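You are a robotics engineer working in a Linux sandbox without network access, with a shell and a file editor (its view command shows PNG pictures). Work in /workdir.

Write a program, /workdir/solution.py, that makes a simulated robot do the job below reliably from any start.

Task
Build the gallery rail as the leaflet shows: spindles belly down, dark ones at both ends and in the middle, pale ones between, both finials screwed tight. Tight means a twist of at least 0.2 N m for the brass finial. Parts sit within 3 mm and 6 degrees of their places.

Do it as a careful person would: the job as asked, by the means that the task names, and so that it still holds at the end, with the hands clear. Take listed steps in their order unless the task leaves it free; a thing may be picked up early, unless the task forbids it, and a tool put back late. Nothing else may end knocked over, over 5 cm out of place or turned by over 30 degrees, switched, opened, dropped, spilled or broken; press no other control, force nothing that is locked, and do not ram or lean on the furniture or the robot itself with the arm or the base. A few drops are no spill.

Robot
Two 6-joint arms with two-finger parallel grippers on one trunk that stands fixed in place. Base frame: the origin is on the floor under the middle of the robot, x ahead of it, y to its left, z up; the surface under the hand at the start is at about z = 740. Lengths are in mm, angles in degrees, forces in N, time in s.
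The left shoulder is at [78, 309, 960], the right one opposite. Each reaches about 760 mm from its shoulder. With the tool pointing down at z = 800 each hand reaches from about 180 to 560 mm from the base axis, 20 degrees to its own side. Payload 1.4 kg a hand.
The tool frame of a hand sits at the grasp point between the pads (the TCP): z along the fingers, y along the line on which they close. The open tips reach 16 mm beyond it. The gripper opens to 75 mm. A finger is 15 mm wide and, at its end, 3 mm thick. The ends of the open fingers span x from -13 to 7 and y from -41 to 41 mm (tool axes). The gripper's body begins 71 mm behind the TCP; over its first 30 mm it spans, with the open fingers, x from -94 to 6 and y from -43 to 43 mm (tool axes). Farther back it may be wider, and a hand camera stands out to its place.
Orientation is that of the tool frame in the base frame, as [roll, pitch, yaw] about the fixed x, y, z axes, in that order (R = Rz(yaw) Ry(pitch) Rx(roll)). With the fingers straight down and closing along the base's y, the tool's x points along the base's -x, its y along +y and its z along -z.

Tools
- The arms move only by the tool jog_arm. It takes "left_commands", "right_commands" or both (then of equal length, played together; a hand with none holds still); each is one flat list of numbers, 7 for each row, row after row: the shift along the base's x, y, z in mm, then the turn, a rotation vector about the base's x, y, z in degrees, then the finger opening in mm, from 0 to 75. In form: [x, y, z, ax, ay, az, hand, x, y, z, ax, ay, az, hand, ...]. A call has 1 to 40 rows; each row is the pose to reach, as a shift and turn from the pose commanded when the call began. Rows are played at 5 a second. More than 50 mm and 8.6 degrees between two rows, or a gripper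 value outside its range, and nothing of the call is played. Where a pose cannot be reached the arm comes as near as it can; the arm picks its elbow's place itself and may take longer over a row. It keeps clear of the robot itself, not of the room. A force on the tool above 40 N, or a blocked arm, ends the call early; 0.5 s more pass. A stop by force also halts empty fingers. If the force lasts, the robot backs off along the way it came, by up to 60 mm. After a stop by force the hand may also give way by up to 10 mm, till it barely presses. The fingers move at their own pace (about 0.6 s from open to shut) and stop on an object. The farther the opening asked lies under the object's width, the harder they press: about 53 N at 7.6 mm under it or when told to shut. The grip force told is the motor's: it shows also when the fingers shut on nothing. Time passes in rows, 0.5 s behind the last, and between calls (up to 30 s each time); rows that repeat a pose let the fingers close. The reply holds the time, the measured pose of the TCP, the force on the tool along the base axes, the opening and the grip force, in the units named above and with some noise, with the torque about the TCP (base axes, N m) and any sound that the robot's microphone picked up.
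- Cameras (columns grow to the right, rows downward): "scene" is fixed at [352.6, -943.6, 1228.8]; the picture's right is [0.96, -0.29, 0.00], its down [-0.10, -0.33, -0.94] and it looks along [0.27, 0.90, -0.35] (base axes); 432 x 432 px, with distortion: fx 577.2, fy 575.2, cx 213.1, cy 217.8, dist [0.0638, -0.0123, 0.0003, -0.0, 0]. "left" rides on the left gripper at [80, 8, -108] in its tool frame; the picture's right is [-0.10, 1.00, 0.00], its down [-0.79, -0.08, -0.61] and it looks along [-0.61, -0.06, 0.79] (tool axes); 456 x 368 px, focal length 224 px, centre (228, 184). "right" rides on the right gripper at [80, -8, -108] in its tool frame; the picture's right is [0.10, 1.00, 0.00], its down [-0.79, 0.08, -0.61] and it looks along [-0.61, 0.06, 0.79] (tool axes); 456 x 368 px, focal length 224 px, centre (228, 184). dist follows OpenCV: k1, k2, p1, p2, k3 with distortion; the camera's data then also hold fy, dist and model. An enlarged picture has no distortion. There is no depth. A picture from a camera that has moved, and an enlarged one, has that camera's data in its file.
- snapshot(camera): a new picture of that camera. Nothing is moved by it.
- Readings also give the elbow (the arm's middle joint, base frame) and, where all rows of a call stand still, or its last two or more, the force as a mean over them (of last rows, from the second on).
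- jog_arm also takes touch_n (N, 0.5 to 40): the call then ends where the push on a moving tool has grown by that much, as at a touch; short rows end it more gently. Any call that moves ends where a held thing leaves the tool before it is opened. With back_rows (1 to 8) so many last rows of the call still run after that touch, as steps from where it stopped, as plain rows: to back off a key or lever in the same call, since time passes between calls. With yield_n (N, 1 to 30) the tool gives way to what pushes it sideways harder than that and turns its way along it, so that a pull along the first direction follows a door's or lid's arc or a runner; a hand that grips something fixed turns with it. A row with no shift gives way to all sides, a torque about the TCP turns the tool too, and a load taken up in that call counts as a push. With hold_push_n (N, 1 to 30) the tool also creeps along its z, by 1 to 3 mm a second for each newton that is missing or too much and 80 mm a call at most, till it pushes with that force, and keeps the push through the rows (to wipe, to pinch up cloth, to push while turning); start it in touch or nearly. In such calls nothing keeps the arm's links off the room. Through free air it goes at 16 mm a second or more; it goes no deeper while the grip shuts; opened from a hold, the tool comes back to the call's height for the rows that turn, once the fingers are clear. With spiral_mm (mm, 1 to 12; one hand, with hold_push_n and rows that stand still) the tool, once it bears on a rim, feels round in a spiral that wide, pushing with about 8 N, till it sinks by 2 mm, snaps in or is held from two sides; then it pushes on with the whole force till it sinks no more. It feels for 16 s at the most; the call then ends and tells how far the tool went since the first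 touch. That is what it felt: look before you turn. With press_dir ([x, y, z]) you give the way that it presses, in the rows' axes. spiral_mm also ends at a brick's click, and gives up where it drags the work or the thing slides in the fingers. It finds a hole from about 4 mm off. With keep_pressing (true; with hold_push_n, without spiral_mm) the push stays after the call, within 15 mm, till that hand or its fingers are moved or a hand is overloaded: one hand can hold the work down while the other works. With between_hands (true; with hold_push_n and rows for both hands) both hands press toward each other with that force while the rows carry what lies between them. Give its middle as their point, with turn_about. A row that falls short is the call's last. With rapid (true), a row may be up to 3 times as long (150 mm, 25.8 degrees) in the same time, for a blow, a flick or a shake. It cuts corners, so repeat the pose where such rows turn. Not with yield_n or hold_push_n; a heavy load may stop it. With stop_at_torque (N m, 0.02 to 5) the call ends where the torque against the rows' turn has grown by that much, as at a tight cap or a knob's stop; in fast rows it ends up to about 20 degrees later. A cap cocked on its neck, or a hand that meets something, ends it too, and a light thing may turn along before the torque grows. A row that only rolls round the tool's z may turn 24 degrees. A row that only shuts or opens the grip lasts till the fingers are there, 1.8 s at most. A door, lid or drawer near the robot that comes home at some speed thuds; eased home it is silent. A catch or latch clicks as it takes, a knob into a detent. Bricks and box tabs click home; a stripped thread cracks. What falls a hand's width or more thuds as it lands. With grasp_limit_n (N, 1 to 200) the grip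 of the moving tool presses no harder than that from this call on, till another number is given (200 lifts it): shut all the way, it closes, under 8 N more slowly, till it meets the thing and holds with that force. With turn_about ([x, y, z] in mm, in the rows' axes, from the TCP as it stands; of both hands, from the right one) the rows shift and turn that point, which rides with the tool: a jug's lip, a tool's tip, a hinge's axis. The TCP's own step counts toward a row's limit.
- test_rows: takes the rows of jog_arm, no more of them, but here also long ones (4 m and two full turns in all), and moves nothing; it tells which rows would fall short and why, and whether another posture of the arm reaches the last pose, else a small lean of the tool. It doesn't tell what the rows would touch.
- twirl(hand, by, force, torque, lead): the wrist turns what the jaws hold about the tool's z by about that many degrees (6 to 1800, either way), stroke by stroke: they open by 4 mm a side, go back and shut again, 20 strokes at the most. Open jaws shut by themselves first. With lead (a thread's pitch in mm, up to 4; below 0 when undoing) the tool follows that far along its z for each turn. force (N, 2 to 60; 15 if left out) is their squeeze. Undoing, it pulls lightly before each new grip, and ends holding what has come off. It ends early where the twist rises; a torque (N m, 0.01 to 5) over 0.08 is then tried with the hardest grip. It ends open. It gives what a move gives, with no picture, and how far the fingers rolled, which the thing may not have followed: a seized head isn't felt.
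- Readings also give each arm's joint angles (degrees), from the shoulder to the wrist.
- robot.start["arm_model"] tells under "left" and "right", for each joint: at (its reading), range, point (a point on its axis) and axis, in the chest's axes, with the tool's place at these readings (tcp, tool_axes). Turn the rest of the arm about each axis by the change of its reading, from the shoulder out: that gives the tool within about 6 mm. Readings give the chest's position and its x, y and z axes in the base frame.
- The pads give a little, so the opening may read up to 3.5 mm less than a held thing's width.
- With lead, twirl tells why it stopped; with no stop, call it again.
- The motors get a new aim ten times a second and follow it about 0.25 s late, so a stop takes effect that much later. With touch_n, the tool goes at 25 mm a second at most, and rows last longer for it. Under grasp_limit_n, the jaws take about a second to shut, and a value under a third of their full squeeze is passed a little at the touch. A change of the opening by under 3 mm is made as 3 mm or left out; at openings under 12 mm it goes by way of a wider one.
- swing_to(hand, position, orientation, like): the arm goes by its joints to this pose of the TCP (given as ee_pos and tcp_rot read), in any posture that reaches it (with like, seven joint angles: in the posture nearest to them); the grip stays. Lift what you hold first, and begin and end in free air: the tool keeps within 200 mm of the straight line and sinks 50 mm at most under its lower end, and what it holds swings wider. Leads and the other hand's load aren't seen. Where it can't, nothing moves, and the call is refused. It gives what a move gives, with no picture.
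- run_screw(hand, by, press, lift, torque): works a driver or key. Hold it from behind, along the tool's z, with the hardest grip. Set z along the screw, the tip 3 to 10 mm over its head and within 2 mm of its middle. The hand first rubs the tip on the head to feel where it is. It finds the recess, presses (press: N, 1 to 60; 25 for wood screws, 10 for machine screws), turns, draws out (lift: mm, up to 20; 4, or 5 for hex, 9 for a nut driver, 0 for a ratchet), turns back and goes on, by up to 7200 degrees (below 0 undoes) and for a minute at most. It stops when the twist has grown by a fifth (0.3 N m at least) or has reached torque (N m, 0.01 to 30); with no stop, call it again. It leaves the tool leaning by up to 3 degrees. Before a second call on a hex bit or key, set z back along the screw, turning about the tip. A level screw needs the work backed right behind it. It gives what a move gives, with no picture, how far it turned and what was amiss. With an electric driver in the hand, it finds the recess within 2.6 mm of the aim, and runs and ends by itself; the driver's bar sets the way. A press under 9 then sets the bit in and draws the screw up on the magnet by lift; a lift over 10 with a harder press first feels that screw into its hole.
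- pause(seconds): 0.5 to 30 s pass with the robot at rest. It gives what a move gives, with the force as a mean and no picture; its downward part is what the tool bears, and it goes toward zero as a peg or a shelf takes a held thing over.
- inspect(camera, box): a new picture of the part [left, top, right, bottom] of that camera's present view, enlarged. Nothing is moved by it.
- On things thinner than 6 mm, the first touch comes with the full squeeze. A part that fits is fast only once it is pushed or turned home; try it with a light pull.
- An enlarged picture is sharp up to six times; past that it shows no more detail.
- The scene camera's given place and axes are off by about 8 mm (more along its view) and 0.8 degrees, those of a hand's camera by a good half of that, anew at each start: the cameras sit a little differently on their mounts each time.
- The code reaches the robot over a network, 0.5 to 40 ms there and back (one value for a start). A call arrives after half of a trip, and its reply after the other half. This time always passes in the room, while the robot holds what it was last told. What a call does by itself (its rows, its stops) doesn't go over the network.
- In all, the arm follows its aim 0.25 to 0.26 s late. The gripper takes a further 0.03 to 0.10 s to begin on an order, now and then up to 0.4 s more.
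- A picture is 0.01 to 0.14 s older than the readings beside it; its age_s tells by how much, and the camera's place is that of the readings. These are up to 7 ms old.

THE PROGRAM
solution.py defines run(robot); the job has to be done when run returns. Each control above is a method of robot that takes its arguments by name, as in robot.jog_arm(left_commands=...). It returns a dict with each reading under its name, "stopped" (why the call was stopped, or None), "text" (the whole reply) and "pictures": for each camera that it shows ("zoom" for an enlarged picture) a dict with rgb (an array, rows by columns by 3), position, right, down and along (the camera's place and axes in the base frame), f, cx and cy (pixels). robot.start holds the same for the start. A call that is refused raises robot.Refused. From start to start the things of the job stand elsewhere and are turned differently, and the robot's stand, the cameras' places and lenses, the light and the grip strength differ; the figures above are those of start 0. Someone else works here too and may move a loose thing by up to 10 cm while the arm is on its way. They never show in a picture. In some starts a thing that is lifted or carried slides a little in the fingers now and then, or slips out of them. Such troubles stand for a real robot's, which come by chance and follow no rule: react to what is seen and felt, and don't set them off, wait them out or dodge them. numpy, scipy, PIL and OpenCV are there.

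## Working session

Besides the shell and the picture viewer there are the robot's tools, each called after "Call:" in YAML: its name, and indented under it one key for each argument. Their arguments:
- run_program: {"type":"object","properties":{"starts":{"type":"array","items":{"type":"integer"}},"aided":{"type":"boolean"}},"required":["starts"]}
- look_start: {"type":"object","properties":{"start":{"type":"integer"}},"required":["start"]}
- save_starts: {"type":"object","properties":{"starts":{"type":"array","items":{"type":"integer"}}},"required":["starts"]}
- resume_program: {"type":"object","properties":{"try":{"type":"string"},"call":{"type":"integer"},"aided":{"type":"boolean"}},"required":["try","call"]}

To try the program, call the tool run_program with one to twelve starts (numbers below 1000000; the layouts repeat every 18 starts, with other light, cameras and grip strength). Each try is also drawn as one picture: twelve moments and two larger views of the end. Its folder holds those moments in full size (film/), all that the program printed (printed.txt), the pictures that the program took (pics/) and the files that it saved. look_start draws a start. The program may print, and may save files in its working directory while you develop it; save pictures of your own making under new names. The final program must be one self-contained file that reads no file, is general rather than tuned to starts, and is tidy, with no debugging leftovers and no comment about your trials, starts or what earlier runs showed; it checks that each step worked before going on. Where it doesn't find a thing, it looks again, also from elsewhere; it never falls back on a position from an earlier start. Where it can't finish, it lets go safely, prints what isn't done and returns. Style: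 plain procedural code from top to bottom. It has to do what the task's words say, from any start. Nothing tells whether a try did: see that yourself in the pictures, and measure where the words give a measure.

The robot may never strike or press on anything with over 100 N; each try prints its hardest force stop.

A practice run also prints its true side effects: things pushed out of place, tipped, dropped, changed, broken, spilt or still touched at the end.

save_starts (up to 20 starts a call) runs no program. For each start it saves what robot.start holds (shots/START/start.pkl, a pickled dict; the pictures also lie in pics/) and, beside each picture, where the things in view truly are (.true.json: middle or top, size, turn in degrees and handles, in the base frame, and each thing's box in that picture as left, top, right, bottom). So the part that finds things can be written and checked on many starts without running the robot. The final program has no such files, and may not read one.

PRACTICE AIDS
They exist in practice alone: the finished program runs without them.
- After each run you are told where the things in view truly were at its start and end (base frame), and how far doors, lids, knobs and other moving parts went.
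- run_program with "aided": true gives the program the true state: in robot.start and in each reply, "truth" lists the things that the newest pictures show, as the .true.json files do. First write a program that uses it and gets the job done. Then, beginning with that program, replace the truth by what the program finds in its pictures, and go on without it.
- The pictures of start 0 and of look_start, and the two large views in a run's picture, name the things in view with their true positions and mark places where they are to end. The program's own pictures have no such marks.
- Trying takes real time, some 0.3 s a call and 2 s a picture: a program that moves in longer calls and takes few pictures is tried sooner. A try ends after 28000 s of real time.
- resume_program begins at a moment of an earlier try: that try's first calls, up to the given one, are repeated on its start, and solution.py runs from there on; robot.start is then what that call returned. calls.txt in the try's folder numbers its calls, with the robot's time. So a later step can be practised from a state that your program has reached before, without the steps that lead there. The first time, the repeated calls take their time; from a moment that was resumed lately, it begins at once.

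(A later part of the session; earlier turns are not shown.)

```bash
cd /workdir && cat src/50_find.py src/60_plan.py
```

```text
# ---------------------------------------------------------------- finding the parts

def length_of(kind):
    return PROFILE[kind][-1][0]


def radius_of(kind):
    return max(radius for _, radius in PROFILE[kind])


def along_axis(pose, heights):
    return pose[0] + np.multiply.outer(heights, pose[1][:, 2])


def middle_of(thing):
    kind = thing["kind"]
    return along_axis(thing["pose"], length_of(kind) / 2 if kind in PROFILE else BOARD[kind][2])


def upright(pose):
    return pose[1][2, 2] > 0.9


def standing(point):
    return np.array(point, float), np.eye(3)


def lying(kind, middle, angle, slope=0):
    """The pose of a turned part that lies on the table with its middle at (x, y) and its top toward a heading."""
    rotation = yawed(angle) @ turn([0, 90 - slope, 0])
    lowest = (np.array(PROFILE[kind]) @ [rotation[2, 2], rotation[2, 0]]).min()
    return np.r_[middle[:2] - rotation[:2, 2] * length_of(kind) / 2, TABLE - lowest], rotation


def finial_rests(middle):
    """All the ways in which a finial may rest at a place."""
    return [standing([*middle[:2], TABLE])] + [lying("finial", middle, angle, slope) for slope in FINIAL_SLOPES for angle in range(0, 360, 40)]


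def new_thing(job, kind, colour, pose=None, on=None, seat=None):
    """A thing is 'seen' while its pose is known, moves with what it is 'on', and has a 'seat' once it is built in."""
    job["things"].append({"kind": kind, "colour": colour, "pose": pose, "seen": pose is not None, "on": on, "seat": seat,
                          "turns": 0.0, "tight": False})
    return job["things"][-1]


def open_seats(job, kind):
    return [seat for seat in SEATS if seat[0] == kind and all(thing["seat"] != seat for thing in job["things"])]


def seat_pose(job, seat):
    return compose(job["bottom"]["pose"], standing([seat[2], 0, seat[3]]))


def at_end(job, kind, side):
    """The rod, post or finial that is built in at one end, if any."""
    return next((thing for thing in job["things"] if thing["seat"] and thing["seat"][0] == kind and side * thing["seat"][2] > 0), None)


def set_pose(job, thing, pose):
    for other in job["things"]:
        if other["on"] is thing:
            other["pose"] = compose(pose, compose(inverse(thing["pose"]), other["pose"]))
    thing.update(pose=pose, seen=True)


def solids(job, *but):
    """(kind, pose) of all that is known to be on the table, save some things."""
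    return [(thing["kind"], thing["pose"]) for thing in job["things"]
            if thing["seen"] and (thing["on"] or thing)["seen"] and not any(thing is other for other in but)]


def convex_pieces(kind, pose, grow=0.0):
    """Sets of points whose convex hulls make up a part, grown by some mm."""
    if kind in BOARD:
        length, width, height = BOARD[kind]
        pieces = np.array([list(itertools.product((-1, 1), (-1, 1), (0, 1)))]) * [length / 2 + grow, width / 2 + grow, height + grow]
    else:
        angles = np.linspace(0, 2 * np.pi, 16, endpoint=False)
        rings = np.array([np.c_[(r + grow) * np.cos(angles), (r + grow) * np.sin(angles), np.full(16, h)] for h, r in PROFILE[kind]])
        rings[[0, -1], :, 2] += [[-grow], [grow]]
        pieces = np.concatenate([rings[:-1], rings[1:]], axis=1)
    return pose[0] + pieces @ pose[1].T


def silhouette(view, parts, grow=0.0):
    """1 where the picture shows one of the parts, given as (kind, pose)."""
    mask = np.zeros(view["rgb"].shape[:2], np.uint8)
    for kind, pose in parts:
        pixels, depth = project(view, convex_pieces(kind, pose, grow))
        if depth.max() > 20 and (pixels.max((0, 1)) > 0).all() and (pixels.min((0, 1)) < mask.shape[::-1]).all():
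            for piece in np.clip(pixels * 8, -1e5, 1e5).round().astype(np.int32):
                cv2.fillConvexPoly(mask, cv2.convexHull(piece), 1, shift=3)
    return mask


def unclaimed(view, known):
    """1 where the picture shows neither the gripper nor one of the known things."""
    return free_mask(view) * (1 - silhouette(view, known, 2.5))


def colour_plans(views, colour, heights, known):
    """Plans of the table at some heights: in what share of the views each cell has the colour."""
    cells = np.vstack([np.dstack([*PLAN, np.full(PLAN[0].shape, TABLE + height)]) for height in heights]).astype(np.float32)
    hits, counts = 0, 0.3
    for view in views:
        mask = unclaimed(view, known)
        pixels, depth = project(view, cells)
        both = cv2.remap(np.dstack([colour_map(view, colour) * mask, mask]), pixels.astype(np.float32), None, cv2.INTER_LINEAR)
        weight = (depth > 40) * np.minimum(1, (350 / depth) ** 2)
        hits, counts = hits + both[..., 0] * weight, counts + both[..., 1] * weight
    return np.split((hits / counts).astype(np.float32), len(heights))


def patch_score(plan, length, width, angle):
    """How well a rectangle of the colour, with little of it round about, fits at each cell of a plan."""
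    reach = np.arange(-int(length / 2 / CELL) - 5, int(length / 2 / CELL) + 6) * CELL
    x, y = np.meshgrid(reach, reach, indexing="ij")
    along, across = np.abs(np.tensordot(yawed(-angle)[:2, :2], [x, y], 1))
    outside = np.maximum(along - length / 2, across - width / 2)
    inner, ring = outside < -1, (outside > 6) & (outside < 13)
    return cv2.filter2D(plan, -1, (inner / inner.sum() - 0.7 * ring / ring.sum()).astype(np.float32))


def peaks(scores, angles, count, apart):
    """The best places (x, y) and angles in score plans, one for each angle; they lie apart by (along, across) at least."""
    best, found = np.max(scores, axis=0), []
    while len(found) < count and best.max() > 0.2:
        i, j = np.unravel_index(best.argmax(), best.shape)
        place, angle = PLAN[:, i, j], angles[np.argmax([score[i, j] for score in scores])]
        along, across = np.abs(np.tensordot(yawed(-angle)[:2, :2], PLAN - place[:, None, None], 1))
        best[(along < apart[0]) & (across < apart[1])] = 0
        found.append((place, angle))
    return found


def guess_poses(views, kind, colour, known, count):
    """Poses on the table at which the colours suggest a thing of this kind; each guess is a list of rivals."""
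    angles = np.arange(0, 180, 4.0 if kind in BOARD else 10.0)
    if kind in BOARD:
        length, width, height = BOARD[kind]
        plan, = colour_plans(views, colour, [height], known)
        scores = [patch_score(plan, length, width, angle) for angle in angles]
        return [[board_pose([*place, angle])] for place, angle in peaks(scores, angles, count, (0.8 * length, width))]
    length, width = length_of(kind), 1.7 * radius_of(kind)
    plans = colour_plans(views, colour, [radius_of(kind), 0.45 * length, 0.8 * length], known)
    on_end = peaks([np.mean([patch_score(plan, width, width, 0) for plan in plans], axis=0)], [0], count, (22, 22))
    on_side = peaks([patch_score(plans[0], length, width, angle) for angle in angles], angles, count, (25, 20))
    return ([[standing([*place, TABLE])] for place, _ in on_end]
            + [finial_rests(place) if kind == "finial" else [lying(kind, place, angle + more) for more in (0, 180)] for place, angle in on_side])


def best_views(views, kind, pose, known, count):
    """The few views that show most of a thing, the nearer the better."""
    points = along_axis(pose, np.linspace(0, length_of(kind), 5)) if kind in PROFILE else on_board(kind, pose, np.linspace(-0.45, 0.45, 7) * BOARD[kind][0])
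    merits = []
    for view in views:
        pixels, depth = project(view, points)
        seen = (sample(free_mask(view), pixels) > 0.9) & (depth > 40)
        for other, other_pose in in_the_way([view], points, known) if seen.any() else ():
            seen &= ~hidden_by(other, other_pose, points, view["camera"][0])
        merits.append((seen * view["f"] / depth).mean() * seen.mean())
    return [views[i] for i in np.argsort(merits)[::-1][:count] if merits[i] > 0]


def in_the_way(views, points, known, margin=20):
    """Those of the known things, save the thin rods, that may hide some of the points."""
    paths = np.vstack([(points[:, None] + np.arange(6, 200, 4)[:, None] * unit(view["camera"][0] - points)[:, None]).reshape(-1, 3)
                       for view in views])
    return [(kind, pose) for kind, pose in known if kind != "rod" and distance_to(kind, pose, paths).min() < margin]


def distance_to(kind, pose, points):
    """Roughly how far points lie outside a part."""
    local = (points - pose[0]) @ pose[1]
    if kind in BOARD:
        half = np.array(BOARD[kind]) / 2
        beyond = np.abs(local - half * UP) - half
    else:
        heights, radii = np.array(PROFILE[kind], float).T
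        radius = np.interp(local[..., 2], heights + 1e-6 * np.arange(len(heights)), radii)
        beyond = np.stack([np.hypot(local[..., 0], local[..., 1]) - radius, np.abs(local[..., 2] - heights[-1] / 2) - heights[-1] / 2], -1)
    return np.linalg.norm(np.maximum(beyond, 0), axis=-1) + np.minimum(beyond.max(-1), 0)


def core_points(kind, pose):
    """Points inside a turned part's outline, or on a board's top, for telling its colour."""
    if kind in PROFILE:
        return along_axis(pose, np.linspace(0.2, 0.85, 9) * length_of(kind))
    length, width, _ = BOARD[kind]
    return on_board(kind, pose, *(a.ravel() for a in np.meshgrid(np.linspace(-0.47, 0.47, 15) * length, [-0.35 * width, 0.35 * width])))


def colour_match(view, kind, colour, pose, known):
    """How well (0 to 1) the colour fills a thing's silhouette and ends at it."""
    inside, around = silhouette(view, [(kind, pose)]), silhouette(view, [(kind, pose)], 5)
    doubtful = [(other, other_pose) for other, other_pose in known if colour != "brass" or other == "finial"]
    front = silhouette(view, in_the_way([view], core_points(kind, pose), known, 4), 1.5)
    weight = free_mask(view) * (1 - front) * np.maximum(inside, around * (1 - silhouette(view, doubtful, 2)))
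    found = colour_map(view, colour)
    return (weight * inside * found).sum() / ((weight * np.maximum(inside, found)).sum() + 1e-6)


def fit_resting(views, kind, colour, pose, known, search, turning=0):
    """Fits a thing that may have slid and turned on what it rests on. Gives its pose and how well (0 to 1) it fits."""
    fits = []
    freedoms = [slide(way, 2 + search, search) for way in np.eye(3)[:2]]
    if kind in BOARD or not upright(pose):
        freedoms.append(swivel(UP, core_points(kind, pose).mean(0), 2 + turning, turning))
    for view in best_views(views, kind, pose, known, 3):
        others = in_the_way([view], core_points(kind, pose), known)
        fitted, share, found = fit_outline([view], kind, pose, freedoms, others)
        fits.append((fitted, np.sqrt(share) * min(1, found / 30) * colour_match(view, kind, colour, fitted, known)))
        if fits[0][1] < 0.15:
            break
    if not fits:
        return pose, 0
    return max(fits[:2], key=lambda fit: fit[1])[0], np.mean([fit for _, fit in fits])


def find_things(views, kind, colour, known, count, former, riders):
    """The poses of up to count things of a kind on the table, apart from the known ones, best first.

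    Their former poses are tried too. Riders are what stands on such a thing, as (kind, pose in its frame).
    """
    def tried(pose, search, turning):
        return fit_resting(views, kind, colour, pose, known + [(rider, compose(pose, own)) for rider, own in riders], search, turning)

    # A board that has slid lengthwise still fits its former pose fairly well.
    fits = [(pose, fit * (0.8 if kind in BOARD else 1.1)) for pose, fit in (tried(pose, 4, 2) for pose in former)]
    for rivals in guess_poses(views, kind, colour, known, count + 2):
        turning = 5 if kind in BOARD else 24 if len(rivals) > 2 else 10
        ranked = sorted((tried(pose, 6, turning) for pose in rivals), key=lambda fit: -fit[1])
        # In a single view a finial's rests look alike, so a heading has to suit all views.
        fits += [tried(pose, 4, 0) for pose, _ in ranked[:4]] if kind == "finial" else ranked[:1]
    found = []
    for pose, fit in sorted(fits, key=lambda fit: -fit[1]):
        core = core_points(kind, pose)
        if fit > GOOD_FIT and all(distance_to(*other, core).min() > 2 for other in known + [(kind, p) for p in found]):
            found.append(pose)
    return found[:count]


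def slot_pose(kind, pose, along):
    """The pose of a spindle that stands in a board."""
    return standing(on_board(kind, pose, along) - TENON * UP)


def find_in_blocks(job, views, missing):
    """Looks into the blocks' slots for missing spindles of one colour."""
    blocks = [thing for thing in job["things"] if thing["kind"] == "block" and thing["seen"]]
    slots = [(block, slot_pose("block", block["pose"], along)) for block in blocks for along in BLOCK_SLOTS]
    freedoms = [slide(way, 2, 3) for way in np.eye(3)[:2]]
    for block, pose in slots:
        beside = [("block", block["pose"])] + [("spindle", other) for _, other in slots if other is not pose]
        shown = best_views(views, "spindle", pose, beside, 4) if missing else []
        colours = [colour_at([view], missing[0]["colour"], along_axis(pose, np.arange(35, 80, 5)))[0].mean() for view in shown]
        if shown and np.median(colours) > 0.5:
            others = in_the_way(shown, core_points("spindle", pose), beside)
            if np.median([fit_outline([view], "spindle", pose, freedoms, others)[1] for view in shown]) > GOOD_FIT:
                missing.pop().update(pose=pose, seen=True, on=block)


def find_in_seats(job, views, missing):
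    """Looks whether missing parts of one kind and colour already stand where they belong."""
    for seat in open_seats(job, missing[0]["kind"]) if missing and job["bottom"]["seen"] else ():
        pose = seat_pose(job, seat)
        if missing and seat[1] == missing[0]["colour"] and fit_resting(views, *seat[:2], pose, solids(job), 2)[1] > GOOD_FIT:
            missing.pop().update(pose=pose, seen=True, on=job["bottom"], seat=seat)


def survey(job, views):
    """Finds all loose things anew in the views."""
    for thing in job["things"]:
        if thing["on"] and not thing["seat"]:
            thing.update(seen=False, on=None)
    for kind, colour, _ in KIT:
        group = [thing for thing in job["things"] if (thing["kind"], thing["colour"]) == (kind, colour)
                 and not thing["seat"] and thing is not job["carried"]]
        former = [thing["pose"] for thing in group if thing["seen"]]
        riders = [(thing["kind"], compose(inverse(thing["on"]["pose"]), thing["pose"]))
                  for thing in job["things"] if thing["seat"] and kind == "bottom"]
        for thing in group:
            thing["seen"] = False
        if kind == "spindle":
            find_in_blocks(job, views, list(group))
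        if kind in PROFILE:
            find_in_seats(job, views, [thing for thing in group if not thing["seen"]])
        missing = [thing for thing in group if not thing["seen"]]
        if missing:
            for thing, pose in zip(missing, find_things(views, kind, colour, solids(job), len(missing), former, riders)):
                set_pose(job, thing, pose)


# ---------------------------------------------------------------- choosing a grip

def cloud(parts):
    """Balls (x, y, z, radius) that stand for the parts, given as (kind, pose)."""
    balls = [np.zeros((0, 4))]
    for kind, pose in parts:
        if kind in BOARD:
            length, width, _ = BOARD[kind]
            along, across = np.meshgrid(np.linspace(-0.5, 0.5, int(length / 6)) * length, np.linspace(-0.5, 0.5, 5) * width)
            radii = (np.abs(across.ravel()) < 0.4 * width) * width / 8
            balls.append(np.c_[on_board(kind, pose, along.ravel(), across.ravel()) - np.outer(radii, UP), radii])
        else:
            heights = np.arange(0.4 * radius_of(kind), length_of(kind) - 2, 3)
            balls.append(np.c_[along_axis(pose, heights), np.interp(heights, *np.transpose(PROFILE[kind]))])
    return np.vstack(balls)


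def hand_corners(tool):
    boxes = [list(itertools.product(*box.T)) for box in HAND_BOXES]
    return tool[0] + np.vstack(boxes) @ tool[1].T


def finger_points(tool, opening):
    return tool[0] + np.vstack([finger_corners(opening, side) for side in (-1, 1)]) @ tool[1].T


def clearance(tool, opening, balls):
    """How far the hand keeps from the balls, and its body from the table and the trunk."""
    local = (balls[:, :3] - tool[0]) @ tool[1]
    x, y, z = local.T
    heights, thick, reach = np.array(FINGER[::-1]).T
    half = np.interp(z, heights, thick) / 2
    beyond = [np.c_[np.maximum(x - 7, -np.interp(z, heights, reach) - x), np.abs(np.abs(y) - opening / 2 - half) - half,
                    np.maximum(z - 16, heights[0] - z)]]
    beyond += [np.maximum(low - local, local - high) for low, high in HAND_BOXES]
    nearest = (np.linalg.norm(np.maximum(beyond, 0), axis=2) - balls[:, 3]).min(initial=50)
    corners = hand_corners(tool)
    sideways = np.c_[corners[:, 0], np.abs(corners[:, 1]), corners[:, 2]]
    return min(nearest, corners[:, 2].min() - TABLE, ((sideways - TRUNK) * [1, 0.4, 1]).max(1).min())


def above(tool, load=None, level=CLEAR):
    """The pose raised till the hand and its load, given as (kind, pose in the tool), are over a level."""
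    points = [hand_corners(tool), finger_points(tool, 40)]
    if load:
        points.append(convex_pieces(load[0], compose(tool, load[1])).reshape(-1, 3))
    return shifted(tool, max(0, level - np.vstack(points)[:, 2].min()) * UP)


def pitch_of(tool):
    return np.degrees(np.arctan2(-tool[1][2, 0], -tool[1][2, 2]))


def approach(tool, load=None):
    """Where the way down to a grip begins; a hand that leans far forward comes in at a slant."""
    top = above(tool, load)
    back = 3.5 * max(0, pitch_of(tool) - 45) * min(1, (top[0][2] - tool[0][2]) / 100)
    return shifted(top, -back * np.cross(tool[1][:, 1], UP))


def pose_cost(job, hand, tool, top, opening, balls):
    """How awkward a tool pose is, with the way down to it from top; infinite if it can't be had."""
    arm = job["arm"][hand]
    if np.linalg.norm((tool[0] - 130 * tool[1][:, 2] - arm["points"][0])[:2]) > 660:
        return np.inf
    if tool[1][2, 2] > -0.2 or hand_corners(tool)[:, 2].min() < TABLE + 1.5:
        return np.inf
    slanted = np.linalg.norm((top[0] - tool[0])[:2]) > 3
    free = min(clearance(shifted(tool, t * (top[0] - tool[0])), opening, balls) for t in np.arange(0, 0.9 if slanted else 0.1, 0.2))
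    if free < 1.5:
        return np.inf
    q, room = joints_for(arm, tool)
    if room > 2:
        room = min(room, joints_for(arm, top, q)[1])
    if room <= 2:
        return np.inf
    # A nearly straight elbow makes the arm wander.
    tight = max(0, 12 - free) ** 2 + max(0, 12 - room) ** 2 + max(0, 72 - q[2]) ** 2 / 6
    return tight / 8 + abs(pitch_of(tool) - 15) / 10 + abs(q[5]) / 45 + abs(q[4] - 90) / 30


def opening_for(kind):
    return 2 * GRIP_RADIUS[kind] + 14


def gripping(point, rotation):
    """The tool's pose at a point, raised till the fingers clear the table."""
    return shifted((point, rotation), max(0, TABLE + 3 - finger_points((point, rotation), 0)[:, 2].min()) * UP)


def grips(kind, pose):
    """The tool poses that grip a turned part squarely, each with the part's pose in the tool."""
    axis = pose[1][:, 2]
    if upright(pose):
        rotations = [tool_rotation(yaw, pitch) for yaw in range(-120, 121, 15) for pitch in (0, 15, 25, 35, 43, 50, 57, 63, 67)]
    else:
        rotations = [tool_rotation(heading(way * axis), pitch) for way in (1, -1) for pitch in range(-45, 56, 5)]
    for rotation in rotations:
        tool, across = gripping(along_axis(pose, GRIP_AT[kind]), rotation), unit(np.cross(rotation[:, 1], axis))
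        yield tool, compose(inverse(tool), (pose[0], np.c_[across, np.cross(axis, across), axis]))


def spins(point):
    """The poses of a turned part that stands at a point."""
    return [(np.array(point, float), yawed(yaw)) for yaw in range(-180, 180, 15)]


def best_goal(job, hand, load, goals, balls, start):
    """The least awkward of some poses for a hand's load, and how awkward it is."""
    ends = [compose(goal, inverse(load[1])) for goal in goals]
    costs = [pose_cost(job, hand, end, above(end, load), opening_for(load[0]), balls) + np.linalg.norm(end[0] - start) / 300
             for end in ends]
    return goals[int(np.argmin(costs))], min(costs)


def best_grip(job, thing, goals, pose=None):
    """The least awkward way to take a part, from its own pose or another, to one of some poses, or None."""
    kind = thing["kind"]
    balls, plans = cloud(solids(job, thing)), []
    for hand in HANDS:
        ends = {}
        for tool, held in grips(kind, pose or thing["pose"]):
            key = tuple(np.round(np.r_[held[0], 20 * held[1][:, 2]]))
            if key in ends and ends[key][1] == np.inf:
                continue
            cost = pose_cost(job, hand, tool, approach(tool, (kind, held)), opening_for(kind), balls)
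            if cost < np.inf and key not in ends:
                ends[key] = best_goal(job, hand, (kind, held), goals, balls, tool[0])
            if cost < np.inf and ends[key][1] < np.inf:
                plans.append({"cost": cost + ends[key][1], "at goal": ends[key][1], "goal": ends[key][0],
                              "hand": hand, "tool": tool, "held": held, "opening": opening_for(kind)})
    return min(plans, key=lambda plan: plan["cost"], default=None)


def free_spots(job, thing, reserved=()):
    """The best open places for setting a part down: one for each hand, and one that both reach."""
    balls, spots = cloud(solids(job, thing) + list(reserved)), []
    for hands in (["left"], ["right"], HANDS):
        places = np.array(list(itertools.product(range(250, 440, 15), range(-520, 521, 20), [TABLE])))
        free = np.linalg.norm(places[:, None, :2] - balls[:, :2], axis=2).min(1)
        reach = np.max([np.linalg.norm((places - job["arm"][hand]["points"][0])[:, :2], axis=1) for hand in hands], axis=0)
        spots.append(places[np.argmin(np.maximum(0, 110 - free) + 0.4 * np.abs(reach - 310))])
    return spots


def step_aside(job, thing, goals=None, reserved=()):
    """A plan that stands a part on an open place, or else lays it there, so that it can go on to one of the goals; or None."""
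    kind, spots = thing["kind"], free_spots(job, thing, reserved)
    on_end = [spins(spot) for spot in spots if kind != "spindle"]
    on_side = [[lying(kind, spot, angle)] for spot in spots for angle in range(0, 360, 30)]
    for rests in (on_end, on_side):
        plans = []
        for plan in filter(None, (best_grip(job, thing, poses) for poses in rests)):
            onward = best_grip(job, thing, goals[::2], plan["goal"]) if goals else {"cost": abs(plan["goal"][0][1] - thing["pose"][0][1]) / 100}
            if onward:
                plans.append((plan["cost"] + 2 * onward["cost"], plan))
        if plans:
            return min(plans, key=lambda option: option[0])[1]
    return None


def makeshift_grip(job, thing, reserved):
    """A plan that fetches a part to an open place with the jaws askew to it, or with their very tips; or None."""
    kind, pose = thing["kind"], thing["pose"]
    balls, options = cloud(solids(job, thing)), []
    for hand, yaw, pitch, short in itertools.product(HANDS, range(-180, 180, 10), (*range(-30, 45, 10), 45, 48, 51, 54), (0, 5, 10)):
        slant = abs(wrap(yaw - heading(pose[1][:, 2]), 180)) * (not upright(pose))
        if slant <= 45 or kind == "finial":
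            rotation, opening = tool_rotation(yaw, pitch), opening_for(kind) + min(16, slant / 2)
            tool = gripping(along_axis(pose, min(GRIP_AT[kind], 0.6 * length_of(kind))) - short * rotation[:, 2], rotation)
            cost = pose_cost(job, hand, tool, approach(tool), opening, balls) + min(slant, 95 - slant) / 3 + short
            options.append({"cost": cost, "hand": hand, "tool": tool, "held": compose(inverse(tool), pose), "opening": opening})
    plan = min(options, key=lambda option: option["cost"])
    rests = [(np.r_[spot[:2], pose[0][2]], yawed(angle) @ pose[1])
             for spot in free_spots(job, thing, reserved) for angle in range(0, 360, 15)]
    plan["goal"], more = best_goal(job, plan["hand"], (kind, plan["held"]), rests, balls, plan["tool"][0])
    return plan if plan["cost"] + more < np.inf else None


def rail_path(job):
    """Poses for drawing the bottom rail near, between the blocks. It shoves the top rail before it and then backs off."""
    pose, paths = job["bottom"]["pose"], []
    blocks = cloud([(kind, place) for kind, place in solids(job) if kind == "block"])[:, :3]
    start = np.r_[pose[0][:2], heading(pose[1][:, 0])]
    nearest = WORK_X - RAILS_APART + (BOARD["bottom"][1] + BOARD["top"][1]) / 2
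    for y in range(-150, 151, 10):
        path = [board_pose(place) for place in (*np.linspace(start, [nearest, y, 90], 7)[1:], [WORK_X, y, 90])]
        free = min(distance_to("bottom", step, blocks).min(initial=100) for step in path)
        paths.append((10 * max(0, 35 - free) + abs(y), path))
    return min(paths, key=lambda option: option[0])[1]


def handle_grip(job, hand, handle, path):
    """The best tool pose for gripping a rod or its post, and for following the bottom rail along a path."""
    kind, rail = handle["kind"], job["bottom"]["pose"]
    fixed = cloud(solids(job, job["top"], job["bottom"], *(thing for thing in job["things"] if thing["on"] is job["bottom"])))
    options = []
    for tool, _ in grips(kind, handle["pose"]):
        cost = pose_cost(job, hand, tool, approach(tool), opening_for(kind), cloud(solids(job, handle)))
        for pose in (compose(step, compose(inverse(rail), tool)) for step in path if cost < np.inf):
            cost += pose_cost(job, hand, pose, pose, opening_for(kind), fixed) / 3
        options.append((cost, tool))
    cost, tool = min(options, key=lambda option: option[0])
    if cost == np.inf:
        raise Trouble("the bottom rail can't be drawn near")
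    return tool


def watch_pose(job, hand, point, working):
    """A pose from which a hand's camera sees a point from the side, while the other tool is at a working pose."""
    arm, other = job["arm"][hand], job["arm"][OTHER[hand]]
    joints = forward(other, joints_for(other, working)[0])[1]
    busy = np.vstack([hand_corners(working), working[0], np.linspace(joints[2], joints[4], 6)])
    facing = unit((point - compose(working, other["mount"])[0]) * [1, 1, 0])
    sights, options = point + np.outer([1, 12, 30, 50], UP), []
    for way, distance, slope in itertools.product((25, 40, 55, 70, 85, 100), (280, 340, 420), (0.55, 0.8)):
        rotation = tool_rotation(-SIDE[hand] * way, 65 - np.degrees(np.arctan(slope)))
        forth = yawed(-SIDE[hand] * way)[:, 0]
        eye = point + distance * (slope * UP - forth)
        tool = eye - rotation @ arm["mount"][0], rotation
        apart = np.linalg.norm(np.vstack([hand_corners(tool), tool[0]])[:, None] - busy, axis=2).min()
        if apart > 110 and above(tool)[0][2] < tool[0][2] + 1 and joints_for(arm, tool)[1] > 5:
            hidden = sum(hidden_by(kind, pose, sights, eye).sum() for kind, pose in solids(job) if kind != "rod")
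            options.append((hidden + 4 * (forth @ facing) ** 2 + abs(way - 60) / 40 + distance / 300 + slope + 100 / apart, tool))
    if not options:
        raise Trouble(f"the {hand} hand has no place to watch from")
    return min(options, key=lambda option: option[0])[1]
```

```bash
cd /workdir && cat src/70_skills.py
```

```text
# ---------------------------------------------------------------- taking and setting down

def sag(job, hand):
    """How far the tool is above its command; this grows when it bears on something."""
    return read_pose(job, hand)[0][2] - job["command"][hand][0][2]


def misses_of(job, aims):
    """How far the tools are from their aims, each given as (a point in the tool, the place where it belongs)."""
    misses = {hand: placed(here(job, hand), point) - place for hand, (point, place) in aims.items()}
    if len(aims) == len(job["load"]) == 2:
        # Hands that hold one rail can't work off different misses along it.
        along = unit(aims["left"][1] - aims["right"][1])
        excess = along * ((misses["left"] - misses["right"]) @ along) / 2
        misses = {hand: misses[hand] - SIDE[hand] * excess for hand in HANDS}
    return misses


def steer(job, misses, rises):
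    """One step that works off some of the tools' sideways misses."""
    play(job, {hand: [shifted(job["command"][hand], np.r_[np.clip(-0.7 * miss[:2], -2.5, 2.5), rises[hand]])]
               for hand, miss in misses.items()})
    check_loads(job)


def wiggle(job, hands, radius):
    circles = [radius * yawed(angle)[:, 0] for angle in range(0, 720, 60)] + [ZERO]
    play(job, {hand: [shifted(job["command"][hand], shift) for shift in circles] for hand in hands})


def creep(job, aims, end, tolerance, slack=0):
    """Lowers the tools step by step, steering them over their aims, till they are end mm above them.

    The joints stick and lag, so each step goes by the readings. What comes to rest more than slack mm early
    has caught on an edge, and is wiggled. Tells whether the tools got there.
    """
    radii = [1.5, 2, 2.5, 3, 4]
    for _ in range(60):
        misses = misses_of(job, aims)
        if any(np.linalg.norm(miss[:2]) > 30 for miss in misses.values()):
            raise Trouble("a hand didn't get where it was sent")
        aligned = all(np.linalg.norm(miss[:2]) < tolerance or miss[2] < -2 for miss in misses.values())
        resting = {hand: sag(job, hand) > 9 for hand in aims}
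        short = [hand for hand, miss in misses.items() if miss[2] > end + slack * resting[hand]]
        if aligned and not short:
            return True
        if any(resting[hand] for hand in short):
            if not radii:
                return False
            wiggle(job, aims, radii.pop(0))
            misses = misses_of(job, aims)
        heights = {hand: miss[2] - max(end, 0) for hand, miss in misses.items()}
        steer(job, misses, {hand: -np.clip(0.6 * height - 1.2, 1.2, 7) * (hand in short and (aligned or height > 4) and sag(job, hand) < 11)
                            for hand, height in heights.items()})
    return False


def ease_up(job, hands, height):
    """Raises the tools straight up, step by step."""
    aims = {hand: (ZERO, here(job, hand)[0]) for hand in hands}
    for _ in range(int(height / 2) + 6):
        misses = misses_of(job, aims)
        if all(miss[2] > height for miss in misses.values()):
            return
        steer(job, misses, dict.fromkeys(hands, 4))


def nudge(job, shifts, step=3):
    """Shifts the hands' commands, whatever the tools then do."""
    return play(job, line(job, job["command"], {hand: shifted(job["command"][hand], shift) for hand, shift in shifts.items()}, step))


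def ends_of(kind, pose):
    return along_axis(pose, np.array([0, length_of(kind)]))


def look_again(job, hand, thing, search):
    """Fits a loose part anew from close by. Tells whether it rests in the way that it seemed to."""
    kind = thing["kind"]
    view = look_at(job, hand, ends_of(kind, thing["pose"]), radius_of(kind) + search + 6)

    def tried(pose):
        return fit_resting([view], kind, thing["colour"], pose, solids(job, thing), search, 2 * search + 2)

    fits = [tried(thing["pose"])]
    if kind == "finial" and search > 3 and fits[0][1] < 0.7:
        fits += [tried(pose) for pose in finial_rests(middle_of(thing))]
    pose, fit = max(fits, key=lambda option: option[1] + 0.1 * (option is fits[0]))
    if fit < GOOD_FIT:
        thing.update(seen=False, seat=None)
        raise Trouble(f"a {kind} isn't where it was")
    if thing["on"] and not thing["seat"]:
        set_pose(job, thing["on"], shifted(thing["on"]["pose"], pose[0] - thing["pose"][0]))
    thing["pose"] = pose
    return pose is fits[0][0]


def make_way(job, hand, point):
    """Parks the other hand if it is near where a hand has to go."""
    if SIDE[hand] * (point[1] - here(job, OTHER[hand])[0][1]) < 300:
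        park(job, [OTHER[hand]])


def first_sight(job, hand, thing, tool):
    """The highest pose on the way down to a grip from which the hand's camera sees the whole part."""
    arm, top = job["arm"][hand], approach(tool)
    for share in np.linspace(1, 0.3, 8):
        pose = shifted(tool, share * (top[0] - tool[0]))
        if project(dict(arm, camera=compose(pose, true_mount(arm))), ends_of(thing["kind"], thing["pose"]))[0][:, 1].min() > 25:
            break
    return pose


def take(job, thing, plan):
    """Grips a part as planned, and lifts it clear. Gives False if the part rests otherwise than the plan has it."""
    kind, hand, tool = thing["kind"], plan["hand"], plan["tool"]
    on_part = compose(inverse(thing["pose"]), tool)
    job["opening"][hand] = plan["opening"]
    make_way(job, hand, tool[0])
    fly(job, {hand: approach(tool)})
    travel(job, {hand: first_sight(job, hand, thing, tool)}, 15)
    if not look_again(job, hand, thing, 9):
        return False
    travel(job, {hand: shifted(compose(thing["pose"], on_part), 10 * UP)}, 15)
    look_again(job, hand, thing, 3)
    tool = compose(thing["pose"], on_part)
    if not creep(job, {hand: (ZERO, tool[0])}, 2, 1.2, 3):
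        raise Trouble(f"the {hand} hand doesn't get down to a {kind}")
    set_fingers(job, {hand: 0})
    if not 2 * GRIP_RADIUS[kind] - 7 < gap(job, hand) < plan["opening"] - 11:
        set_fingers(job, {hand: plan["opening"]})
        raise Trouble(f"the {hand} hand missed a {kind}")
    # The jaws have centred the part between them.
    offset = compose(inverse(here(job, hand)), tool)
    job["load"][hand] = kind, compose((offset[0] * [1, 0, 1], offset[1]), plan["held"])
    job["carried"] = thing
    thing.update(seen=False, on=None)
    ease_up(job, [hand], TENON if kind == "spindle" else 3)
    travel(job, {hand: approach(tool, job["load"][hand])}, 15)
    return True


def relax(job, hands):
    """Takes the strain out of the arms, so that they don't jump when the fingers open."""
    play(job, {hand: [read_pose(job, hand)] for hand in hands})


def let_go(job, openings):
    """Opens the fingers and takes them up clear."""
    job.update(load={}, carried=None)
    relax(job, openings)
    set_fingers(job, openings)
    travel(job, {hand: approach(here(job, hand)) for hand in openings}, 12)
    rise(job, openings)


def fit_load(job, hand, views):
    """Fits the held part, which may have slid along its length or swung between the pads."""
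    kind, held = job["load"][hand]
    tool = views[0]["tool"]
    pose, closing = compose(tool, held), tool[1][:, 1]
    axis, across = pose[1][:, 2], np.cross(pose[1][:, 2], closing)
    for search in (4, 14):
        freedoms = [slide(axis, search, search), slide(closing, 2, 1), slide(across, 3, 3),
                    swivel(closing, tool[0], search, 1.5 * search - 4), swivel(across, tool[0], 1)]
        fitted, share, _ = fit_outline(views, kind, pose, freedoms)
        if share > 0.5:
            job["load"][hand] = kind, compose(inverse(tool), fitted)
            return
    raise Trouble(f"the {kind} in the {hand} hand can't be made out")


def set_down(job, hand, goal):
    """Sets the carried part on the table."""
    kind, held = job["load"][hand]
    make_way(job, hand, goal[0])
    fly(job, {hand: above(compose(goal, inverse(held)), (kind, held))})
    travel(job, {hand: compose(shifted(goal, 15 * UP), inverse(held))}, 15)
    if not creep(job, {hand: (held[0], goal[0])}, 1.5, 5, 15):
        raise Trouble(f"a {kind} doesn't get down to the table")
    nudge(job, {hand: -4 * UP})
    job["carried"].update(pose=(np.r_[placed(here(job, hand), held[0])[:2], goal[0][2]], goal[1]), seen=True)
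    let_go(job, {hand: gap(job, hand) + 16})


def set_aside(job, thing, plan, reserved=()):
    """Moves a part to an open place as planned; with no plan, it grips it as best it can."""
    plan = plan or makeshift_grip(job, thing, reserved)
    if not plan:
        thing["seen"] = False
        raise Trouble(f"a {thing['kind']} can't be gripped where it is")
    if take(job, thing, plan):
        set_down(job, plan["hand"], plan["goal"])


def put_away(job):
    """Puts the carried part on an open place: on its end if it can stand, else as flat as the grip allows."""
    (hand, load), = job["load"].items()
    kind, balls, spots = load[0], cloud(solids(job)), free_spots(job, job["carried"])
    for tilt in (0, 90, 70, 50, 30, 10)[kind == "spindle":]:
        lift = radius_of(kind) * np.sin(np.radians(tilt)) * UP
        goals = [(spot + lift, yawed(angle) @ turn([0, way * tilt, 0])) for spot in spots for angle in range(0, 360, 20) for way in (1, -1)]
        goal, cost = best_goal(job, hand, load, goals, balls, here(job, hand)[0])
        if cost < np.inf:
            return set_down(job, hand, goal)
    raise Trouble(f"there is no place to put a {kind} down")


def bring(job, thing, goals):
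    """Gets a part in hand with a grip that suits one of the goals, setting it down in between as needed. Gives hand and goal."""
    if thing is job["carried"]:
        (hand, load), = job["load"].items()
        goal, cost = best_goal(job, hand, load, goals, cloud(solids(job)), here(job, hand)[0])
        if cost < np.inf:
            return hand, goal
        put_away(job)
    for regrips in range(6):
        plan = best_grip(job, thing, goals)
        aside = None if plan and (regrips or plan["at goal"] < 9) else step_aside(job, thing, goals)
        if aside or not plan:
            set_aside(job, thing, aside)
        elif take(job, thing, plan):
            return plan["hand"], plan["goal"]
    raise Trouble(f"no grip on a {thing['kind']} suits its seat")


# ---------------------------------------------------------------- drawing the rails near

def look_round(job, change):
    """Looks over the table with both hands and finds all loose things anew."""
    views = []
    for hand in HANDS:
        make_way(job, hand, ZERO)
        job["opening"][hand] = 0
        for spot in ROUND:
            fly(job, {hand: lookout(hand, np.add(spot, change))})
            views += look_wide(job, hand)
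            for view in views[-2:] if hand in job["load"] else ():
                kind, held = job["load"][hand]
                view["free"] = free_mask(view) * (1 - silhouette(view, [(kind, compose(view["tool"], held))], 4))
    survey(job, views)


def look_at_rail(job, hand, rail, search):
    """Fits a rail anew from close by. Its holes repeat, so the end of one that lies bare has to be where the wood ends."""
    kind = rail["kind"]
    near = on_board(kind, rail["pose"], SIDE[hand] * 180)
    view = look_at(job, hand, on_board(kind, rail["pose"], SIDE[hand] * np.array([100, 245])), 40)
    freedoms = [slide(way, search, search) for way in np.eye(3)[:2]] + [swivel(UP, near, 0.5)]
    pose, share, found = fit_outline([view], kind, rail["pose"], freedoms, in_the_way([view], near[None], solids(job, rail), 90))
    (within, beyond), shown = colour_at([view], "red", on_board(kind, pose, SIDE[hand] * np.array([[228], [262]]), [-8, 0, 8]))
    off_end = (shown[0].all() and within.mean() < 0.3) or (kind == "top" and beyond.mean() > 0.7)
    if share < GOOD_FIT or found < 30 or (off_end and not rail["seat"]):
        raise Trouble(f"the {kind} rail isn't where it was")
    return pose


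def locate_rail(job, rail, search):
    """Fits a rail anew, each hand looking at its own end. Gives its pose as each hand sees it."""
    poses = {hand: look_at_rail(job, hand, rail, search) for hand in HANDS}
    left, right = (on_board(rail["kind"], poses[hand], SIDE[hand] * 180) for hand in HANDS)
    set_pose(job, rail, board_pose(np.r_[(left + right)[:2] / 2, heading(left - right)]))
    return poses


def draw_near(job):
    """Clears the way and draws both rails toward the robot, holding the bottom one by its rods."""
    bottom, top = job["bottom"], job["top"]
    path = rail_path(job)
    shoved = board_pose([WORK_X - RAILS_APART, top["pose"][0][1], 90])
    swept = [("bottom", pose) for pose in [bottom["pose"]] + path]
    swept += [("top", (place, pose[1])) for pose in (top["pose"], shoved) for place in np.linspace(top["pose"][0], shoved[0], 6)]
    for thing in job["things"]:
        loose = thing["kind"] in PROFILE and thing["seen"] and not thing["on"]
        for _ in range(2 * loose):
            if min(distance_to(*place, ends_of(thing["kind"], thing["pose"])).min() for place in swept) < 30:
                set_aside(job, thing, step_aside(job, thing, reserved=swept), swept)
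    handles = {hand: at_end(job, "post", SIDE[hand]) or at_end(job, "rod", SIDE[hand]) for hand in HANDS}
    tools = {hand: handle_grip(job, hand, handles[hand], path) for hand in HANDS}
    openings = {hand: opening_for(handles[hand]["kind"]) + 6 for hand in HANDS}
    job["opening"].update(openings)
    fly(job, {hand: approach(tools[hand]) for hand in HANDS})
    on_rail = {hand: compose(inverse(bottom["pose"]), tools[hand]) for hand in HANDS}
    tools = {hand: compose(pose, on_rail[hand]) for hand, pose in locate_rail(job, bottom, 7).items()}
    travel(job, {hand: shifted(tools[hand], 10 * UP) for hand in HANDS}, 15)
    creep(job, {hand: (ZERO, tools[hand][0]) for hand in HANDS}, 3, 1.5)
    set_fingers(job, dict.fromkeys(HANDS, 0))
    if any(gap(job, hand) < 2 for hand in HANDS):
        raise Trouble("the bottom rail's rods were missed")
    on_rail = {hand: compose(inverse(bottom["pose"]), here(job, hand)) for hand in HANDS}
    for pose in path:
        travel(job, {hand: compose(pose, on_rail[hand]) for hand in HANDS}, 10)
    set_pose(job, bottom, path[-1])
    set_pose(job, top, shoved if top["pose"][0][0] > shoved[0][0] else top["pose"])
    let_go(job, openings)
    locate_rail(job, bottom, 10)


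# ---------------------------------------------------------------- setting parts in

def across_view(view, point, search):
    """The two freedoms of shifting that a view can tell at a point."""
    ray = unit(point - view["camera"][0])
    sideways = unit(np.cross(ray, UP))
    return [slide(sideways, 4, search), slide(np.cross(sideways, ray), 0.5, search)]


def shift_gallery(job, point, shift):
    """Notes that one point of the gallery has shifted, taking it that the far end has kept still."""
    middle, axes = job["bottom"]["pose"]
    along, across = (point - middle) @ axes[:, 0], shift @ axes[:, 1]
    swing = across * along / (along ** 2 + ROD_AT ** 2)
    set_pose(job, job["bottom"], (middle + shift - swing * along * axes[:, 1], yawed(np.degrees(swing)) @ axes))


def sight(job, hand, seat):
    """Looks with both hands at the held part and at the rail or rod that takes it. Gives the point where it enters."""
    kind, held = job["load"][hand]
    host = {"post": at_end(job, "rod", seat[2]), "spindle": job["bottom"], "finial": job["top"]}[kind]
    part, pose = (kind, compose(here(job, hand), held)), host["pose"]
    mouth = expected = seat_pose(job, seat)[0] + seat[4] * UP
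    points = np.vstack([ends_of(*part), mouth - 10 * UP])
    views = [look_at(job, hand, points, 30), look_at(job, OTHER[hand], points, 20)]
    for view in views:
        others = in_the_way([view], mouth[None], solids(job, host), 130) + [part]
        turning, fits = [swivel(UP, mouth, 0.2)] * (host["kind"] in BOARD), []
        for search in (7, 16):
            fits.append(fit_outline([view], host["kind"], pose, across_view(view, mouth, search) + turning, others))
            if fits[-1][1] > 0.7:
                break
        fitted, share, found = max(fits, key=lambda fit: fit[2])
        if share < 0.35 or found < 15:
            raise Trouble(f"the place for a {kind} can't be made out")
        shift = compose(fitted, compose(inverse(pose), standing(mouth)))[0] - mouth
        if view is views[0]:
            pose, mouth = fitted, mouth + shift
        else:
            view.update(camera=shifted(view["camera"], -shift), tool=shifted(view["tool"], -shift),
                        beside=[(views[0]["tool"], views[0]["gap"])])
            del view["free"]
    fit_load(job, hand, views)
    if np.linalg.norm((mouth - expected)[:2]) > 2.5:
        shift_gallery(job, expected, (mouth - expected) * [1, 1, 0])
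    if kind == "finial":
        # The rod has some play in the top rail's hole.
        rod = standing(mouth - length_of("rod") * UP)
        others = [("top", pose), ("post", rod), (kind, compose(views[0]["tool"], job["load"][hand][1]))]
        rod, share, found = fit_outline(views, "rod", rod, [slide(way, 1, 1.5) for way in np.eye(3)[:2]], others)
        if share > 0.4 and found > 10:
            return along_axis(rod, length_of("rod"))
    return mouth


def straighten(job, hand):
    """Turns the held part upright about its foot, if it leans."""
    tool = here(job, hand)
    foot, axes = compose(tool, job["load"][hand][1])
    if np.linalg.norm(axes[:2, 2]) > np.radians(1.5):
        rotation, (p, commanded) = shortest_turn(axes[:, 2], UP), job["command"][hand]
        end = p + (rotation - np.eye(3)) @ (tool[0] - foot), rotation @ commanded
        play(job, line(job, job["command"], {hand: end}, 3))


def set_in(job, hand, goal, seat):
    """Brings the held part over its socket or rod, steers it in and presses it home, looking before each step."""
    kind, depth = seat[0], seat[4]
    hover = compose(shifted(goal, (depth + 20) * UP), inverse(job["load"][hand][1]))
    fly(job, {hand: above(hover, job["load"][hand]), OTHER[hand]: watch_pose(job, OTHER[hand], goal[0] + depth * UP, hover)})
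    travel(job, {hand: hover}, 15)
    for step in itertools.count():
        mouth = sight(job, hand, seat)
        foot = job["load"][hand][1][0]
        height = placed(here(job, hand), foot)[2] - mouth[2]
        # The wrist gives about as much as a finial sinks, so only a look tells that it is on its thread.
        if kind == "finial" and height < -depth / 2:
            break
        if step > (13 if height > 1.8 else 16):
            raise Trouble(f"a {kind} doesn't go in")
        if height > 1.8:
            straighten(job, hand)
        if height > 10:
            creep(job, {hand: (foot, mouth)}, 5, 1)
        elif height > 1.8:
            aim = mouth + 0.8 * (step > 3) * yawed(70 * step)[:, 0]
            home = (creep(job, {hand: (foot, aim)}, -min(5, depth / 2), 0.6)
                    and creep(job, {hand: (foot, mouth - depth * UP)}, 1.5, 5, min(4, depth / 3)))
            if kind != "finial":
                if home:
                    break
                ease_up(job, [hand], mouth[2] + 4 - placed(here(job, hand), foot)[2])
        else:
            ease_up(job, [hand], 4 - height)
    nudge(job, {hand: -(5 + max(0, placed(here(job, hand), foot)[2] - goal[0][2] - 2)) * UP})
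    wiggle(job, [hand], 1.5)


def next_part(job, kind):
    """The loose part to build in next, and its seat: from the left, and spindles from the ends inward."""
    seats = open_seats(job, kind)
    parts = [thing for thing in job["things"] if thing["kind"] == kind and not thing["seat"] and (thing["seen"] or thing is job["carried"])]
    if not parts:
        raise Trouble(f"a {kind} is missing")
    middle = job["bottom"]["pose"][0][1]
    thing = min(parts, key=lambda part: (part is not job["carried"], part["pose"][0][1] < middle,
                                         part["pose"][0][0] if kind == "spindle" else -part["pose"][0][1]))
    side = -1 if thing["pose"][0][1] < middle and (kind == "spindle" or len(parts) == 1) else 1
    return thing, max((seat for seat in seats if seat[1] == thing["colour"]), key=lambda seat: side * seat[2])


def fit_part(job, kind):
    """Builds in one post, spindle or finial, and looks whether it stands in its seat."""
    thing, seat = next_part(job, kind)
    hand, goal = bring(job, thing, spins(seat_pose(job, seat)[0]))
    set_in(job, hand, goal, seat)
    goal = seat_pose(job, seat)
    thing.update(pose=goal, seen=True, turns=0.0)
    let_go(job, {hand: opening_for(kind)})
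    views = [look_at(job, looking, ends_of(kind, goal), 25) for looking in HANDS]
    thing["seen"] = max(fit_resting([view], kind, thing["colour"], goal, solids(job, thing), 3)[1] for view in views) > GOOD_FIT
    if not thing["seen"]:
        raise Trouble(f"a {kind} doesn't stand in its seat")
    thing.update(on=job["bottom"], seat=seat)
```

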